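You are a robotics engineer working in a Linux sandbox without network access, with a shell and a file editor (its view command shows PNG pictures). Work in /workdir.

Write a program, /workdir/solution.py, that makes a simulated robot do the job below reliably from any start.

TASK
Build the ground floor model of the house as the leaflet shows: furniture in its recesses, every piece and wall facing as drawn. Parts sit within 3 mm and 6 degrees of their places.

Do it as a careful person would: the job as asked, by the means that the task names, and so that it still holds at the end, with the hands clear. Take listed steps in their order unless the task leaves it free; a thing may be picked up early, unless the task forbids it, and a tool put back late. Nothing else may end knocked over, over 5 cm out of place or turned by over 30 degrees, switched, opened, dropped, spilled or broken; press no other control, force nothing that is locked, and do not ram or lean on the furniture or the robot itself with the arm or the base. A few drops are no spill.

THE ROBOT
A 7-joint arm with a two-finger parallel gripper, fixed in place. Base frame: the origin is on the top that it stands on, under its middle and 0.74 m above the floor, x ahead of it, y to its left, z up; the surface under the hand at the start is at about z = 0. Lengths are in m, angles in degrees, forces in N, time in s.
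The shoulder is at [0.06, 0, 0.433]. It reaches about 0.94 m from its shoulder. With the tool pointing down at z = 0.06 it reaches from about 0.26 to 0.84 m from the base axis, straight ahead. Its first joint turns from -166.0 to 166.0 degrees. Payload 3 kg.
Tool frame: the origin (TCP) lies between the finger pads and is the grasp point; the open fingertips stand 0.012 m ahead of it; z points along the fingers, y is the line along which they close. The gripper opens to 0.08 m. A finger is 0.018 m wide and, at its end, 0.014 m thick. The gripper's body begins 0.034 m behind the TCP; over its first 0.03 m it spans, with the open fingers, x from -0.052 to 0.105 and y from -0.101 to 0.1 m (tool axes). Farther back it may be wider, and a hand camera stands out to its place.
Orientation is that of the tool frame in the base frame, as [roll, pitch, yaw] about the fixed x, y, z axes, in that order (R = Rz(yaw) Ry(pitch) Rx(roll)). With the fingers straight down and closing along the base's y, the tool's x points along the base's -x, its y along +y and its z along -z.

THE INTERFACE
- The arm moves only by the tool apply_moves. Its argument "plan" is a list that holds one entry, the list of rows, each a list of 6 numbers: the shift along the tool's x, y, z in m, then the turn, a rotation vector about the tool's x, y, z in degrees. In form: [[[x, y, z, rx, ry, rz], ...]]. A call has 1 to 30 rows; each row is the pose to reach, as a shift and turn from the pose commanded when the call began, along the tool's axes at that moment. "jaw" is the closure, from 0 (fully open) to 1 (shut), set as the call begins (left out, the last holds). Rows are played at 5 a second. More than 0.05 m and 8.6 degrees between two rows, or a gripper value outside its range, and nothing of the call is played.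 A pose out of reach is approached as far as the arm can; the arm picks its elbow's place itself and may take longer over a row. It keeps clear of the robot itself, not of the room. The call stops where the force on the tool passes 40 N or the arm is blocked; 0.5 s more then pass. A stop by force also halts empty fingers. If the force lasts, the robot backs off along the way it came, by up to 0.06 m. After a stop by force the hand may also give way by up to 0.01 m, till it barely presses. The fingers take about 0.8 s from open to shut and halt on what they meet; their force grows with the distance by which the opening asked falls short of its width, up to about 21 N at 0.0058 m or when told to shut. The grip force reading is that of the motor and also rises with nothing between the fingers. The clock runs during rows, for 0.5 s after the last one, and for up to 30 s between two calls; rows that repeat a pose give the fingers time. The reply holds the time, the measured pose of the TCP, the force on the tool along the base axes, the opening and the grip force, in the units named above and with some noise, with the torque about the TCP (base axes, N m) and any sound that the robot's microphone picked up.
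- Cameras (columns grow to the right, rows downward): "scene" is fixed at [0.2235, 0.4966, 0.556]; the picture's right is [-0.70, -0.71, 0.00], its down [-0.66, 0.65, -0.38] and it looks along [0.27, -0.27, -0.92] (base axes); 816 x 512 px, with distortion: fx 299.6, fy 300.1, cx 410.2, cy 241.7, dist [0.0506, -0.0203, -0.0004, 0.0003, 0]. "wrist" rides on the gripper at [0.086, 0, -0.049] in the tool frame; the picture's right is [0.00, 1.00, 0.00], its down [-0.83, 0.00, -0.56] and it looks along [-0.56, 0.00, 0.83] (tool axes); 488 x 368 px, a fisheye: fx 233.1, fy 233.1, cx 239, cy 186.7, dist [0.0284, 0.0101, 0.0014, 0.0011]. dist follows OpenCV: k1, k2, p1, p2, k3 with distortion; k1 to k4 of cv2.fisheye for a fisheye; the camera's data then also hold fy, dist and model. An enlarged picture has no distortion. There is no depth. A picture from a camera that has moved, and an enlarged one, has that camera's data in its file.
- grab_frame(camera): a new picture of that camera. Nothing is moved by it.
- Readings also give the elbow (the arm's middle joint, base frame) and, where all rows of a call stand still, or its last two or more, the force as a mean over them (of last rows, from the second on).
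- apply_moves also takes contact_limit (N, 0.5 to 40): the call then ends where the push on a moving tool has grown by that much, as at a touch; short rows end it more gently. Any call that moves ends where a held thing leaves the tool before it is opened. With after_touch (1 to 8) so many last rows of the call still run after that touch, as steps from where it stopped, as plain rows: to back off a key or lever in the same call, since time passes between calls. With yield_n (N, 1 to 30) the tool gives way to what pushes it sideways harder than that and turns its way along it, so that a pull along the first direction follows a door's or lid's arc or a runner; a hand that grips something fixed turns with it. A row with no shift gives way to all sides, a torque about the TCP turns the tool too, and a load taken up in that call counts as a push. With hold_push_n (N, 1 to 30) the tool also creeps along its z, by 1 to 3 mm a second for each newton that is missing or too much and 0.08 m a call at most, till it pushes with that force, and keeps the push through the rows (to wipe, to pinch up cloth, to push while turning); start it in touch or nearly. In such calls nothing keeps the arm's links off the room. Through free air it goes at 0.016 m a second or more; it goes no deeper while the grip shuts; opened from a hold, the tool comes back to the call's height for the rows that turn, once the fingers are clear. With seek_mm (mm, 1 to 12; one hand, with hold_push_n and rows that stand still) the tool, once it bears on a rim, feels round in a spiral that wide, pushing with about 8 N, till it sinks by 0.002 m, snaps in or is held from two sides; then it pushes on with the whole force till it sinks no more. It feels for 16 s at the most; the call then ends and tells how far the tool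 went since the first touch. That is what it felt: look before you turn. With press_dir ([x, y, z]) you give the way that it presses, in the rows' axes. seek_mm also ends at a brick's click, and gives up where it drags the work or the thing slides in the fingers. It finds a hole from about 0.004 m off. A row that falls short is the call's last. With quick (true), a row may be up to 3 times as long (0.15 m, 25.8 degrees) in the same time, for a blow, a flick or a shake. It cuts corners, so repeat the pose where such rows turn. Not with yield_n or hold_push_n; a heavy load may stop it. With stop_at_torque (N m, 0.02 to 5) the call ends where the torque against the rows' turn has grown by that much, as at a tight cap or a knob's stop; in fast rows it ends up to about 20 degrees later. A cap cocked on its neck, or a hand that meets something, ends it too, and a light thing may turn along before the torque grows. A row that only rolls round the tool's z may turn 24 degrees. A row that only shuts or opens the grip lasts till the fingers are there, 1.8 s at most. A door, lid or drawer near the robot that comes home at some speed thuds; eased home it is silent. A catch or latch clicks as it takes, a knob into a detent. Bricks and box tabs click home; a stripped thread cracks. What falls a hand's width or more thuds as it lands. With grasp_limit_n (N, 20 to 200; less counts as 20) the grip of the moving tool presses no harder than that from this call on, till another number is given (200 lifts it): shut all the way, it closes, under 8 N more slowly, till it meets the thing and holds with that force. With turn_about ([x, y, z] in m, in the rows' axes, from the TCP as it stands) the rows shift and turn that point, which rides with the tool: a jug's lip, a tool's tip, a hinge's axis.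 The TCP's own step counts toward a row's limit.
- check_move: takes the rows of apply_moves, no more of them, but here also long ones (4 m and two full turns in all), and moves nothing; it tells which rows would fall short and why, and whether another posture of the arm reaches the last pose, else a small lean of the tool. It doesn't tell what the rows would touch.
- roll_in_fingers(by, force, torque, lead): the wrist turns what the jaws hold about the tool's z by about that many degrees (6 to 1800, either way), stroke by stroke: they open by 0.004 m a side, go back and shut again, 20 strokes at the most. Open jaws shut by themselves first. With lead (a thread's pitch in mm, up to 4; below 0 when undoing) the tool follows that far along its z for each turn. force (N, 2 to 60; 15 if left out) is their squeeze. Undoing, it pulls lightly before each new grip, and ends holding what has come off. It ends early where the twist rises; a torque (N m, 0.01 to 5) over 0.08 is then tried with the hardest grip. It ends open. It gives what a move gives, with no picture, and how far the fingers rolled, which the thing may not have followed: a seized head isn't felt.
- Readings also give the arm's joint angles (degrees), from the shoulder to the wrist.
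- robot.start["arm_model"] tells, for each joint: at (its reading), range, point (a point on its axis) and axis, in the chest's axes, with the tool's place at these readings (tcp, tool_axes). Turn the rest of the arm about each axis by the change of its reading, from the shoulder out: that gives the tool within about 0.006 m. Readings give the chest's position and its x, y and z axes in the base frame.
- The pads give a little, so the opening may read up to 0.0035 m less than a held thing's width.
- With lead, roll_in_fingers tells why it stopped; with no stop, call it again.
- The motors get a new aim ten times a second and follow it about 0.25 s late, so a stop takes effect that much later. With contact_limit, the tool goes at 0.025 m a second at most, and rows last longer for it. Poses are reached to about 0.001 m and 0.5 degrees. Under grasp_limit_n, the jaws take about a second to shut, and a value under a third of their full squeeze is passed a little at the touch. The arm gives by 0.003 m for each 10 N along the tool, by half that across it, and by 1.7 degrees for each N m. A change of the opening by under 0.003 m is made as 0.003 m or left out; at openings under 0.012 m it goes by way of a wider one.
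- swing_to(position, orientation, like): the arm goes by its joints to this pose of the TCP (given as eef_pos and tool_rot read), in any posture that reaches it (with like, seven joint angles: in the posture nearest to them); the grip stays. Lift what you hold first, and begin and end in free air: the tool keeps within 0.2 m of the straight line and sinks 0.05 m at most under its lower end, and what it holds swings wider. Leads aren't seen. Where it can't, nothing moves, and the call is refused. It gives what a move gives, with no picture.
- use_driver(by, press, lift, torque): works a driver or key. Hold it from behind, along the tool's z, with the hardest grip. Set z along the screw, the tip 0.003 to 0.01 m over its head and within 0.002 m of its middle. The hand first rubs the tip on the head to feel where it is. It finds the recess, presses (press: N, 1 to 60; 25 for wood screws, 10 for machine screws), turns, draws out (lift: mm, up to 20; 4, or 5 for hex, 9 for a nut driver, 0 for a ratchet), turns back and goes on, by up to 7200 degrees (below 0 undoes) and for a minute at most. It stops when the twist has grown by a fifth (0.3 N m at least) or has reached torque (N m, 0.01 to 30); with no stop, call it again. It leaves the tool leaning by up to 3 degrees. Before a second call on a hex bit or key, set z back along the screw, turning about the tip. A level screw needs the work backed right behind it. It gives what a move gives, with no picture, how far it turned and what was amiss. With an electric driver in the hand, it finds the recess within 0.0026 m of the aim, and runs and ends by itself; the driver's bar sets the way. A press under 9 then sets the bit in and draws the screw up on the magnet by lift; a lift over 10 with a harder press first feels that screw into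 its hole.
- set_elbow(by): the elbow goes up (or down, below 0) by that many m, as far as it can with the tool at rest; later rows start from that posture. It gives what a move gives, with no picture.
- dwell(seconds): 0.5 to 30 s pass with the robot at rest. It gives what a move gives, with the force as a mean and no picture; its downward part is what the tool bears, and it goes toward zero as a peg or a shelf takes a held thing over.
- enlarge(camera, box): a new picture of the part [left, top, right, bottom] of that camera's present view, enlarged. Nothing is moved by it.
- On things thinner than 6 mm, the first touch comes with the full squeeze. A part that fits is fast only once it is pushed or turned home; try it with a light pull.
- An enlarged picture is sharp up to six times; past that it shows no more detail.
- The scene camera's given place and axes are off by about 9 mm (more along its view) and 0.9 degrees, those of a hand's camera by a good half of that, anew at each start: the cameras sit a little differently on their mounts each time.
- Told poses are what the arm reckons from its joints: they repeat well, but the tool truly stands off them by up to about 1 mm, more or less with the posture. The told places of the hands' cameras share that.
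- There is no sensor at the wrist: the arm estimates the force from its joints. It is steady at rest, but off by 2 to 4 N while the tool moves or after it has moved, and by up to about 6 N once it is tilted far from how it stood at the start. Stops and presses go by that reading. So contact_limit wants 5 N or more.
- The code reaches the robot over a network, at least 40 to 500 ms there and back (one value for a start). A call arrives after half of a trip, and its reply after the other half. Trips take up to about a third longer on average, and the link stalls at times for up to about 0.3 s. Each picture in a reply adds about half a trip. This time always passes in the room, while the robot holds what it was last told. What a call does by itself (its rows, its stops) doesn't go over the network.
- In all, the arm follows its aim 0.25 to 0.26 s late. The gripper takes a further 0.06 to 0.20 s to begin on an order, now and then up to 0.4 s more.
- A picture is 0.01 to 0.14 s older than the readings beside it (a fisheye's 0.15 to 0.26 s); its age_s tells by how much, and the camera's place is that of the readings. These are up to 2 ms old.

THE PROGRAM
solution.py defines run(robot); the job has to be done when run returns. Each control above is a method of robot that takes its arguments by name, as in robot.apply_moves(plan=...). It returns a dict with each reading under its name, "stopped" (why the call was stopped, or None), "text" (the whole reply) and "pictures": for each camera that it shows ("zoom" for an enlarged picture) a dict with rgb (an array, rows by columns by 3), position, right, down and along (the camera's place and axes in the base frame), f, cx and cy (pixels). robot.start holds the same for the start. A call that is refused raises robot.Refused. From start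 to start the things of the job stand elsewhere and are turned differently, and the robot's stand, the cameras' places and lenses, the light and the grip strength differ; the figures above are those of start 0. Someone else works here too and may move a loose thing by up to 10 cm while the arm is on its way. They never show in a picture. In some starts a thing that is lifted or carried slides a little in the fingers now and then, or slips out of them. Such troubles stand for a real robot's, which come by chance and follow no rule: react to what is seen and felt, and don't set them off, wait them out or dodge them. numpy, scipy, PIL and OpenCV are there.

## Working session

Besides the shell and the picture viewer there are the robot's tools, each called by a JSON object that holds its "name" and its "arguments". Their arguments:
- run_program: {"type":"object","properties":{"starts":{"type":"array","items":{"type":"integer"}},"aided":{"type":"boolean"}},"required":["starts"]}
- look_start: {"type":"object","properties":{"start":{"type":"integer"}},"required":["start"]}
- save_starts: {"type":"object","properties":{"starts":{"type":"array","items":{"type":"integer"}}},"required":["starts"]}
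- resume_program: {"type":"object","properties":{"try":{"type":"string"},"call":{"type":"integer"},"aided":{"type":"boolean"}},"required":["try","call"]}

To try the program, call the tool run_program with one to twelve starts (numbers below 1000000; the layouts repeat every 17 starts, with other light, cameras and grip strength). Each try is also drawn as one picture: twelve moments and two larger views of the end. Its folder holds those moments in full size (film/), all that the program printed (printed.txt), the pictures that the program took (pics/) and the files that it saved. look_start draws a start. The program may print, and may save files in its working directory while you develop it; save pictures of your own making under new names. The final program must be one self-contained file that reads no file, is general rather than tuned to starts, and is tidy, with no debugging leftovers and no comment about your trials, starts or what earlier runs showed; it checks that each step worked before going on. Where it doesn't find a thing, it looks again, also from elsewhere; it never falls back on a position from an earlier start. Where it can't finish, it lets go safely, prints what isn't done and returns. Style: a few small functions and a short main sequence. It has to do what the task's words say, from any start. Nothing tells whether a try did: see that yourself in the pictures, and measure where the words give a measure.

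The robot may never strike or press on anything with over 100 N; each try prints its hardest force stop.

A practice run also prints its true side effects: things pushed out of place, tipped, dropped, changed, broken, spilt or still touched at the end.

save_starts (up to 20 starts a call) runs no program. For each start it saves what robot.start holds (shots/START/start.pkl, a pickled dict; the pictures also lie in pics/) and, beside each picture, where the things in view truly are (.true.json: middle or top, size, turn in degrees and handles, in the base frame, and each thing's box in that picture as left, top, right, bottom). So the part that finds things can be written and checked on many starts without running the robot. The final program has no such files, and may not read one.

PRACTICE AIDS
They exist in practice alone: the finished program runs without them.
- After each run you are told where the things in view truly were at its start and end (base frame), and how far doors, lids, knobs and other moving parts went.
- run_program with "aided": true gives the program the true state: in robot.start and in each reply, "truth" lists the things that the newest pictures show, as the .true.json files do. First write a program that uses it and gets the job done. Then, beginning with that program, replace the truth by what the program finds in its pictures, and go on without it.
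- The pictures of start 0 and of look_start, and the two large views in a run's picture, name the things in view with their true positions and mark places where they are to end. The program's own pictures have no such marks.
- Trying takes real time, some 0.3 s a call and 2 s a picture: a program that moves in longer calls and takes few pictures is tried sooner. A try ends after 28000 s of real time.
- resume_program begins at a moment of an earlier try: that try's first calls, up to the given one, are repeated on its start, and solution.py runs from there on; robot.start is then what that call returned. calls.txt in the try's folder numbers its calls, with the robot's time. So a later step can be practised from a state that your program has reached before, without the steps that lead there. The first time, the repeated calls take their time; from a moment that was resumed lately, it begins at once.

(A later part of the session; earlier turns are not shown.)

View /workdir/pics/a.png

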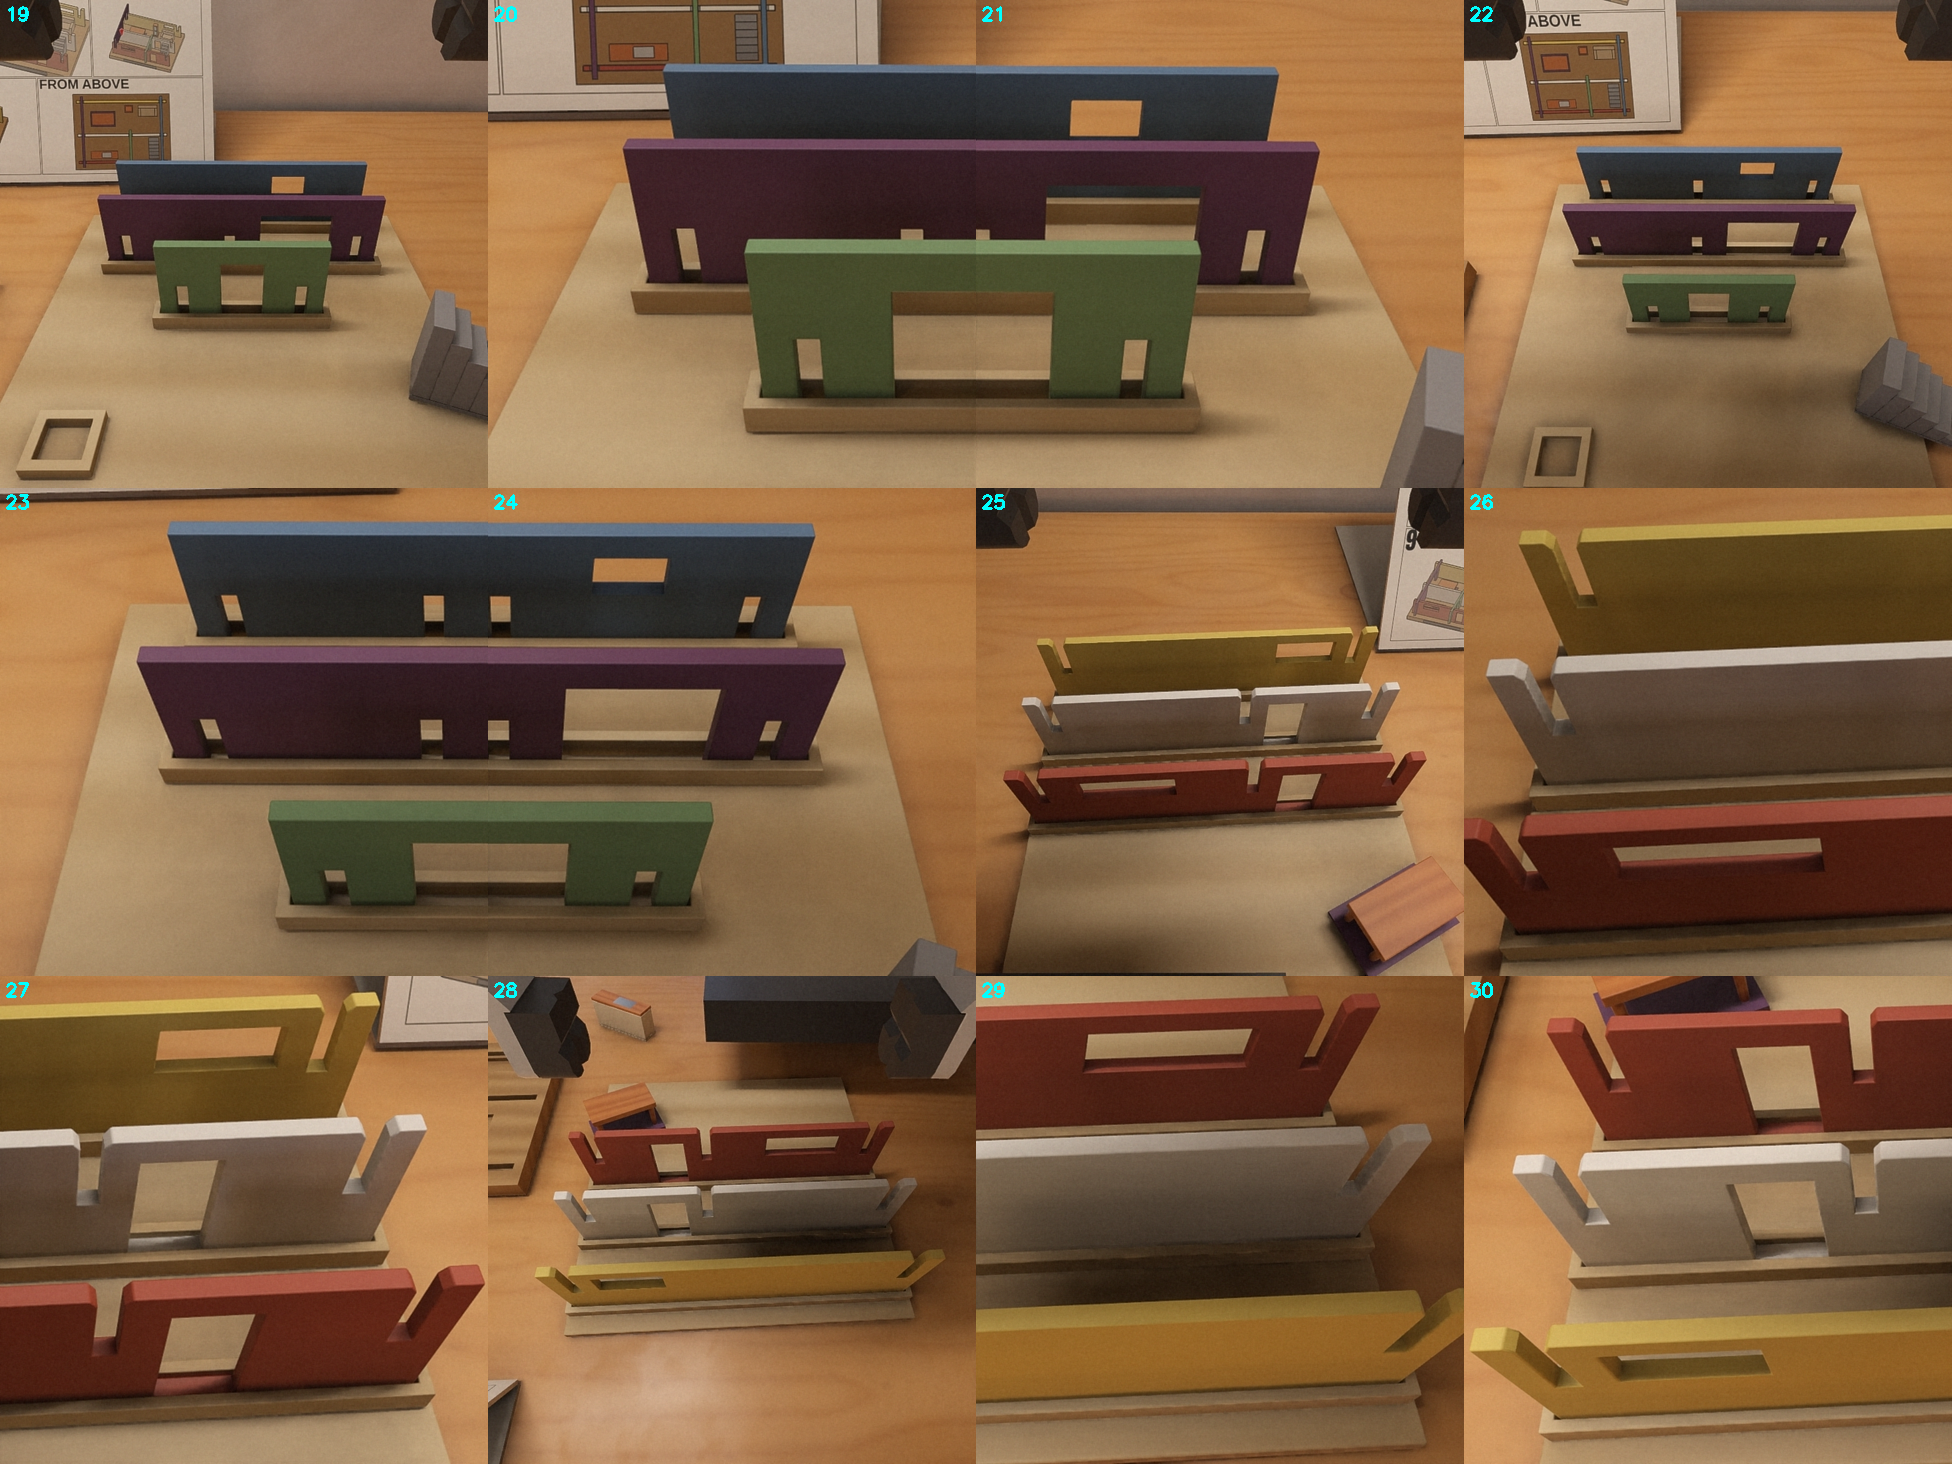

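```bash
cd /workdir && cat build && wc -l src/*.py dev/*.py && cat src/10_geometry.py src/20_things.py
```

```text
#!/bin/bash
cd /workdir; cat src/*.py > solution.py; cp solution.py dev/sol.py
for h in "$@"; do cat dev/hook_$h.py >> solution.py; done
python3 -c "import ast;ast.parse(open('/workdir/solution.py').read())"
  194 src/10_geometry.py
   86 src/20_things.py
  185 src/30_vision.py
  103 src/40_arm.py
   81 src/50_bench.py
   30 dev/bundle.py
   23 dev/core0.py
  129 dev/core1.py
   22 dev/data.py
   38 dev/dims.py
   28 dev/hook_collect.py
   48 dev/lib0.py
   14 dev/mont.py
   16 dev/shapes0.py
   11 dev/show.py
  649 dev/sol.py
    9 dev/t1.py
   11 dev/t2.py
   15 dev/t3.py
   17 dev/t4.py
    9 dev/t5.py
   24 dev/t6.py
    9 dev/t7.py
   14 dev/truth.py
 1765 total
"""Builds the ground floor of the house model.

Every thing is a set of coloured blocks whose edges are fitted to enlarged pictures of the hand camera.
Poses are 4 x 4 matrices in the base frame; a box is a pose whose axes are scaled to its half sizes.
"""
import functools
import itertools

import cv2
import numpy as np
from numpy.linalg import inv, norm
from scipy.optimize import least_squares
from scipy.spatial.transform import Rotation

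MM = 1e-3
RANDOM = np.random.default_rng(0)


class Trouble(Exception):
    """A step did not work."""


# ---------------------------------------------------------------- geometry

def frame(place=(0, 0, 0), turn=(0, 0, 0)):
    """Pose(s) from a place and a rotation vector in degrees."""
    place, turn = np.broadcast_arrays(np.asarray(place, float), np.asarray(turn, float))
    T = np.tile(np.eye(4), place.shape[:-1] + (1, 1))
    T[..., :3, :3] = Rotation.from_rotvec(np.array(turn).reshape(-1, 3), degrees=True).as_matrix().reshape(turn.shape + (3,))
    T[..., :3, 3] = place
    return T


def turned(axis, degrees):
    return frame(turn=np.multiply.outer(degrees, np.eye(3)['xyz'.index(axis)]))


def raised(T, height):
    return frame((0, 0, height)) @ T


def turn_of(T):
    return Rotation.from_matrix(T[..., :3, :3]).as_rotvec(degrees=True)


def heading_of(T):
    return np.degrees(np.arctan2(T[1, 0], T[0, 0]))


def apply(T, points):
    return points @ np.swapaxes(T[..., :3, :3], -1, -2) + (T[:, None, :3, 3] if T.ndim > 2 else T[:3, 3])


def unit(v):
    return v / (norm(v, axis=-1, keepdims=True) + 1e-12)


def between(A, B, share):
    """The poses at these shares of the straight way from A to B."""
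    step = inv(A) @ B
    return A @ frame(np.multiply.outer(share, step[:3, 3]), np.multiply.outer(share, turn_of(step)))


def sphere(count):
    """Directions spread evenly all round."""
    z, turn = np.linspace(1, -1, count), np.arange(count) * np.pi * (3 - 5 ** 0.5)
    return np.c_[np.sqrt(1 - z * z)[:, None] * np.c_[np.cos(turn), np.sin(turn)], z]


def grid(*axes):
    return np.stack(np.meshgrid(*axes), -1).reshape(-1, len(axes))


def boxes(*spans):
    """Boxes from (x0, x1, y0, y1, z0, z1) in mm."""
    spans = np.reshape(spans, (-1, 3, 2)) * MM
    B = frame(spans.mean(2))
    B[:, :3, :3] *= np.diff(spans)[:, None, :, 0] / 2
    return B


def clearance(movers, fixed, far=0.03):
    """For each row of moving boxes, a lower bound of its gap to the fixed boxes (separating axes)."""
    half = norm(fixed[:, :3, :3], axis=1)
    inside = np.einsum('fij,nkfi->nkfj', fixed[:, :3, :3] / half[:, None], movers[:, :, None, :3, 3] - fixed[:, :3, 3])
    rough = norm(np.maximum(abs(inside) - half, 0), axis=3) - norm(movers[..., :3, :3], axis=(2, 3))[..., None]
    n, k, f = np.nonzero(rough < far)
    A, B = np.swapaxes(movers[n, k], 1, 2)[..., :3], np.swapaxes(fixed[f], 1, 2)[..., :3]
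    crossed = np.cross(A[:, :3, None], B[:, None, :3]).reshape(-1, 9, 3) + 1e-11
    axes = np.concatenate([A[:, :3], B[:, :3], crossed], 1)
    axes /= norm(axes, axis=2, keepdims=True)
    spans = abs(axes @ np.swapaxes(np.concatenate([A[:, 3:] - B[:, 3:], A[:, :3], B[:, :3]], 1), 1, 2))
    gaps = np.full(len(movers), far)
    np.minimum.at(gaps, n, (spans[..., 0] - spans[..., 1:].sum(2)).max(1))
    return gaps


def hidden(eye, points, blocks):
    """Which points lie behind these boxes, seen from the eye."""
    back = inv(blocks)
    start = back[:, :3, :3] @ eye + back[:, :3, 3]
    pace = 1 / (back[:, :3, :3] @ (points - eye).T + 1e-9)
    middle, half = -start[..., None] * pace, abs(pace)
    enter, leave = (middle - half).max(1), (middle + half).min(1)
    return ((enter < leave - 1e-6) & (leave > 0) & (enter < 1 - 0.4 * MM / norm(points - eye, axis=1))).any(0)


def carve(box, hole):
    """What is left of a span (3 x 2) without the hole, as spans."""
    box, rest = box.copy(), []
    if (np.minimum(box[:, 1], hole[:, 1]) <= np.maximum(box[:, 0], hole[:, 0])).any():
        return [box]
    for axis in (2, 1, 0):
        for side, sign in ((0, 1), (1, -1)):
            if sign * box[axis, side] < sign * hole[axis, side]:
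                rest.append(box.copy())
                rest[-1][axis, 1 - side] = box[axis, side] = hole[axis, side]
    return rest


class Shape:
    """Blocks (colour, x0, x1, y0, y1, z0, z1) in mm; a later one replaces earlier ones, and no colour cuts a hole.

    Edges and faces are sampled about every `step` mm. `rounding` is the radius of the edges above the plinth.
    """

    def __init__(self, step, *blocks, rounding=0.0):
        self.blocks, solids = blocks, []
        for number, (colour, *span) in enumerate(blocks, 1):
            span = np.reshape(span, (3, 2)).astype(float)
            solids = [(n, s) for n, old in solids for s in carve(old, span)] + [(number, span)] * bool(colour)
        self.numbers = np.array([n for n, _ in solids])
        self.boxes = boxes(*[s for _, s in solids])
        self.low, self.high = np.array([s for _, s in solids]).transpose(2, 0, 1) * MM
        low, high = self.low.min(0), self.high.max(0)
        self.size, self.middle, self.hull = high - low, (high + low) / 2, boxes(np.c_[low, high] / MM)
        self.corners = np.array([[a[0], b[1], c[2]] for pair in zip(self.low, self.high)
                                 for a, b, c in itertools.product(pair, repeat=3)])
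        cuts = [np.unique(np.r_[self.low[:, a], self.high[:, a]]) for a in range(3)]
        counts = np.ceil(self.size / step / MM).astype(int)
        runs = [np.linspace(low[a], high[a], 2 * counts[a] + 1)[1::2] + 0.03 * MM for a in range(3)]
        self.edges, self.along, self.inward = map(np.vstack, zip(*[self.edges_along(a, cuts, runs) for a in range(3)]))
        self.faces, self.normals, owners = map(np.concatenate, zip(*[self.faces_across(a, cuts, runs) for a in range(3)]))
        self.tints = np.array([list(PAINT).index(colour or 'base') for colour, *_ in blocks])[owners]
        self.step, self.inward = step * MM, self.inward * rounding * MM * (self.edges[:, 2:] > 3.5 * MM)

    def block_at(self, points):
        return (((points[:, None] > self.low) & (points[:, None] < self.high)).all(2) * self.numbers).max(1)

    def edges_along(self, axis, cuts, runs):
        """Points on creases and seams, their direction, and at outer creases the way into the block."""
        P = grid(*[runs[a] if a == axis else cuts[a] for a in range(3)])
        around = np.roll([[0, 1, 1], [0, 1, -1], [0, -1, -1], [0, -1, 1]], axis, 1)
        ring = np.array([self.block_at(P + 1e-6 * way) for way in around])
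        filled = (ring > 0).sum(0)
        real = (filled % 2 == 1) | (filled == 2) & (ring.sum(0) != 2 * ring.max(0))
        inward = ((ring > 0) & (filled == 1)).T @ around.astype(float)
        return P[real], np.tile(np.eye(3)[axis], (real.sum(), 1)), inward[real]

    def faces_across(self, axis, cuts, runs):
        """Points on the faces, their normals and the index of their block."""
        P = grid(*[cuts[a] if a == axis else runs[a] for a in range(3)])
        under, over = (self.block_at(P + sign * 1e-6 * np.eye(3)[axis]) for sign in (-1, 1))
        real = (under > 0) != (over > 0)
        return P[real], np.outer(np.sign(under - over), np.eye(3)[axis])[real], (under + over - 1)[real]

    def outline(self, eye):
        """The edge points where they show from the eye (a rounded edge lies inside the sharp one), and which are crisp."""
        across = unit(np.cross(self.along, self.edges - eye))
        depth = across * self.inward
        grazed = abs(depth.sum(1)) > abs(depth).sum(1) - 1e-9
        radius = abs(self.inward).max(1, keepdims=True)
        out = np.where(grazed[:, None], -np.sign(depth.sum(1))[:, None] * across, -unit(self.inward))
        return self.edges + self.inward + radius * out, grazed | (radius[:, 0] < MM)

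    def sketches(self):
        """For each of the WAYS of looking at it: some edge points, face points, the edge points 1 mm on; and the faces' colours."""
        points, tints, rarity = [], [], np.bincount(self.tints)[self.tints] ** -0.6
        for way in WAYS:
            eye = self.middle + 0.35 * way
            edges = RANDOM.permutation(len(self.edges))[:400]
            edges = np.resize(edges[~hidden(eye, self.edges[edges], self.boxes)], EDGES)
            faces = np.argsort(-(self.normals @ way - 0.1) * rarity / RANDOM.exponential(size=len(rarity)))[:120]
            faces = np.resize(faces[~hidden(eye, self.faces[faces], self.boxes)], FACES)
            outline = self.outline(eye)[0][edges]
            points.append(np.r_[outline, self.faces[faces], outline + self.along[edges] * MM])
            tints.append(self.tints[faces])
        return np.float32(points), np.array(tints)


WAYS, EDGES, FACES = sphere(300), 64, 32


# ---------------------------------------------------------------- the kit, as the leaflet shows it

def both(colour, x0, x1, *rest):
    return (colour, x0, x1, *rest), (colour, -x1, -x0, *rest)


def hollow(x, y, length, width, z0, z1):
    return None, x - length / 2, x + length / 2, y - width / 2, y + width / 2, z0, z1


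def wall(colour, length, height, slots, *openings):
    """Long walls are notched from above, cross walls slotted from below."""
    span = (34.5, 63) if height == 63 else (0, 29)
    return Shape(3, (colour, -length / 2, length / 2, -3, 3, 0, height), *[hollow(x, 0, 7.2, 6, *span) for x in slots],
                 *[(None, x0, x1, -3, 3, z0, z1) for x0, x1, z0, z1 in openings])


def board(*holders):
    blocks = [('board', -120, 120, -125, 125, 0, 8)]
    for x, y, length, width in holders:
        blocks += [('board', *hollow(x, y, length + 10, width + 10, 8, 17)[1:]), hollow(x, y, length, width, 8, 17)]
    return Shape(6, *blocks)


def rack(name):
    """A board with its walls in their holders, as plain slabs."""
    slabs = [(c, x0, x1, y + y0, y + y1, 8, 8 + z1) for part, y in RACKS[name].items()
             for c, x0, x1, y0, y1, _, z1 in SHAPES[part].blocks[:1]]
    return Shape(6, *SHAPES[name].blocks, *slabs)


# Log brightness, log red/green and log green/blue, each against those of the base's wood.
PAINT = {'base': (0, 0, 0), 'board': (0.1, -0.07, -0.05), 'paper': (0.3, -0.15, -0.23), 'beige': (-0.2, -0.03, -0.06),
         'teak': (-0.3, 0.24, 0.16), 'rug': (-0.7, 0.13, -0.43), 'pane': (-0.2, -0.1, -0.17), 'cream': (-0.1, -0.03, -0.05),
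         'steel': (-0.1, -0.11, -0.24), 'grey': (-0.35, -0.12, -0.23), 'yellow': (-0.2, -0.03, 0.27),
         'white': (0.1, -0.1, -0.18), 'red': (-0.4, 0.37, -0.05), 'green': (-0.3, -0.3, 0.05),
         'purple': (-0.55, 0.14, -0.41), 'blue': (-0.5, -0.25, -0.33)}
SHAPES = {
    'base': Shape(3, ('base', -122, 122, -95, 95, 0, 18), *[hollow(0, y, 228, 7.2, 11, 18) for y in (76.1, -8, -76.1)],
                  hollow(66.1, 53.1, 49.6, 29.6, 14, 18), hollow(18.1, 58.1, 21.6, 19.6, 14, 18),
                  hollow(-48, 33.2, 63.6, 39.6, 14, 18), hollow(79, -42, 27.6, 55.6, 14, 18),
                  hollow(-48, -58, 69.6, 21.6, 14, 18)),
    'sofa': Shape(1.5, ('beige', -24, 24, -14, 14, 0, 3), ('beige', -18, 18, -14, 6, 3, 15), ('beige', -24, 24, 6, 14, 3, 33),
                  *both('beige', 18, 24, -14, 6, 3, 24), rounding=2),
    'table': Shape(1.5, ('rug', -31, 31, -19, 19, 0, 3.5), ('teak', -28, 28, -15, 15, 25.5, 30),
                   *both('teak', 21.8, 25.2, 9.4, 12.8, 3.5, 25.5), *both('teak', 21.8, 25.2, -12.8, -9.4, 3.5, 25.5)),
    'cabinet': Shape(1.5, ('teak', -10, 10, -9, 9, 0, 3.2), ('teak', -8, 8, -6.5, 6.5, 3.2, 58),
                     ('pane', -5.6, 5.6, -6.5, -6.4, 7, 28.8), ('pane', -5.6, 5.6, -6.5, -6.4, 32.6, 54.3)),
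    'kitchen': Shape(1.5, ('cream', -34, 34, -10, 10, 0, 3), ('cream', -34, 34, -10, 9, 3, 30), ('teak', -34, 34, -10, 10, 30, 33),
                     ('steel', -6, 18, -6.5, 6.5, 32.9, 33), ('steel', -33, -14, 8.9, 9, 3.5, 30)),
    'staircase': Shape(1.5, ('grey', -13, 13, -27, 27, 0, 3),
                       *[('grey', -13, 13, 9 * k - 27, 9 * k - 18, 3, 11.2 + 8.16 * k) for k in range(6)], rounding=0.5),
    'lounge wall': wall('yellow', 226, 63, (-100, 100), (46, 86, 37, 56)),
    'spine wall': wall('white', 226, 63, (-100, 20, 100), (34, 58, 7, 54)),
    'front door wall': wall('red', 226, 63, (-100, 20, 100), (-76, -24, 37, 56), (36, 60, 7, 54)),
    'kitchen wall': wall('green', 94, 56, (-34, 34), (-12, 12, 0, 45)),
    'patio door wall': wall('purple', 178, 56, (-76, -8, 76), (12, 56.5, 0, 45)),
    'gable wall': wall('blue', 178, 56, (-76, -8, 76), (22, 46, 30, 47)),
    'long board': board(*[(0, y, 228, 7.6) for y in (5, 55, 105)]),
    'cross board': board((0, 5, 96, 7.6), (0, 55, 180, 7.6), (0, 105, 180, 7.6), (-78, -77, 21.6, 19.6)),
    'leaflet': Shape(8, ('paper', -210, 210, 0, 2, 0, 297)),
}
RACKS = {'long board': {'front door wall': 5, 'spine wall': 55, 'lounge wall': 105},
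         'cross board': {'kitchen wall': 5, 'patio door wall': 55, 'gable wall': 105}}
PLACES = {name: frame(np.multiply(place, MM), (0, 0, yaw)) for name, place, yaw in (
    ('sofa', (66.1, 53.1, 14), 0), ('table', (-48, 33.2, 14), 0), ('cabinet', (18.1, 58.1, 14), 0),
    ('kitchen', (-48, -58, 14), 0), ('staircase', (79, -42, 14), 0),
    ('lounge wall', (0, 76.1, 11), 0), ('spine wall', (0, -8, 11), 0), ('front door wall', (0, -76.1, 11), 0),
    ('kitchen wall', (20, -42, 18), 90), ('patio door wall', (-100, 0, 18), 90), ('gable wall', (100, 0, 18), 90))}

CAMERA = frame((0.086, 0, -0.049), (0, -34.15, 0)) @ turned('z', 90)
SHOULDER = np.array([0.06, 0, 0.433])
TABLE_TOP = boxes((-1500, 1500, -1500, 1500, -100, 0))
STAND = boxes((-210, 143, -135, 222, 0, 102), (-100, 140, -95, 95, 0, 540), (-215, -115, 115, 215, 0, 900))
BEHIND_LEAFLET = boxes((-215, 215, -3, 130, 0, 300))
HAND = ((-25, 25, -102, 102, -60, -34), (-32, 32, -104, 106, -155, -60), (-53, -25, -19, 19, -84, -43),
        (73, 113, -16, 16, -88, -43), (30, 85, -7, 7, -103, -68), (-45, 45, -45, 45, -290, -112))


def fingers(opening, margin=0):
    """Spans of the two fingers, which flare out toward the hand."""
    y = opening / MM / 2
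    return [(-w - margin, w + margin, *sorted((side * (y + a - margin), side * (y + b))), z0, z1 + margin) for side in (1, -1)
            for w, a, b, z0, z1 in ((9, 0, 14, -8, 12), (10, 4, 20, -17, -8), (11, 4, 27, -36, -17))]
```

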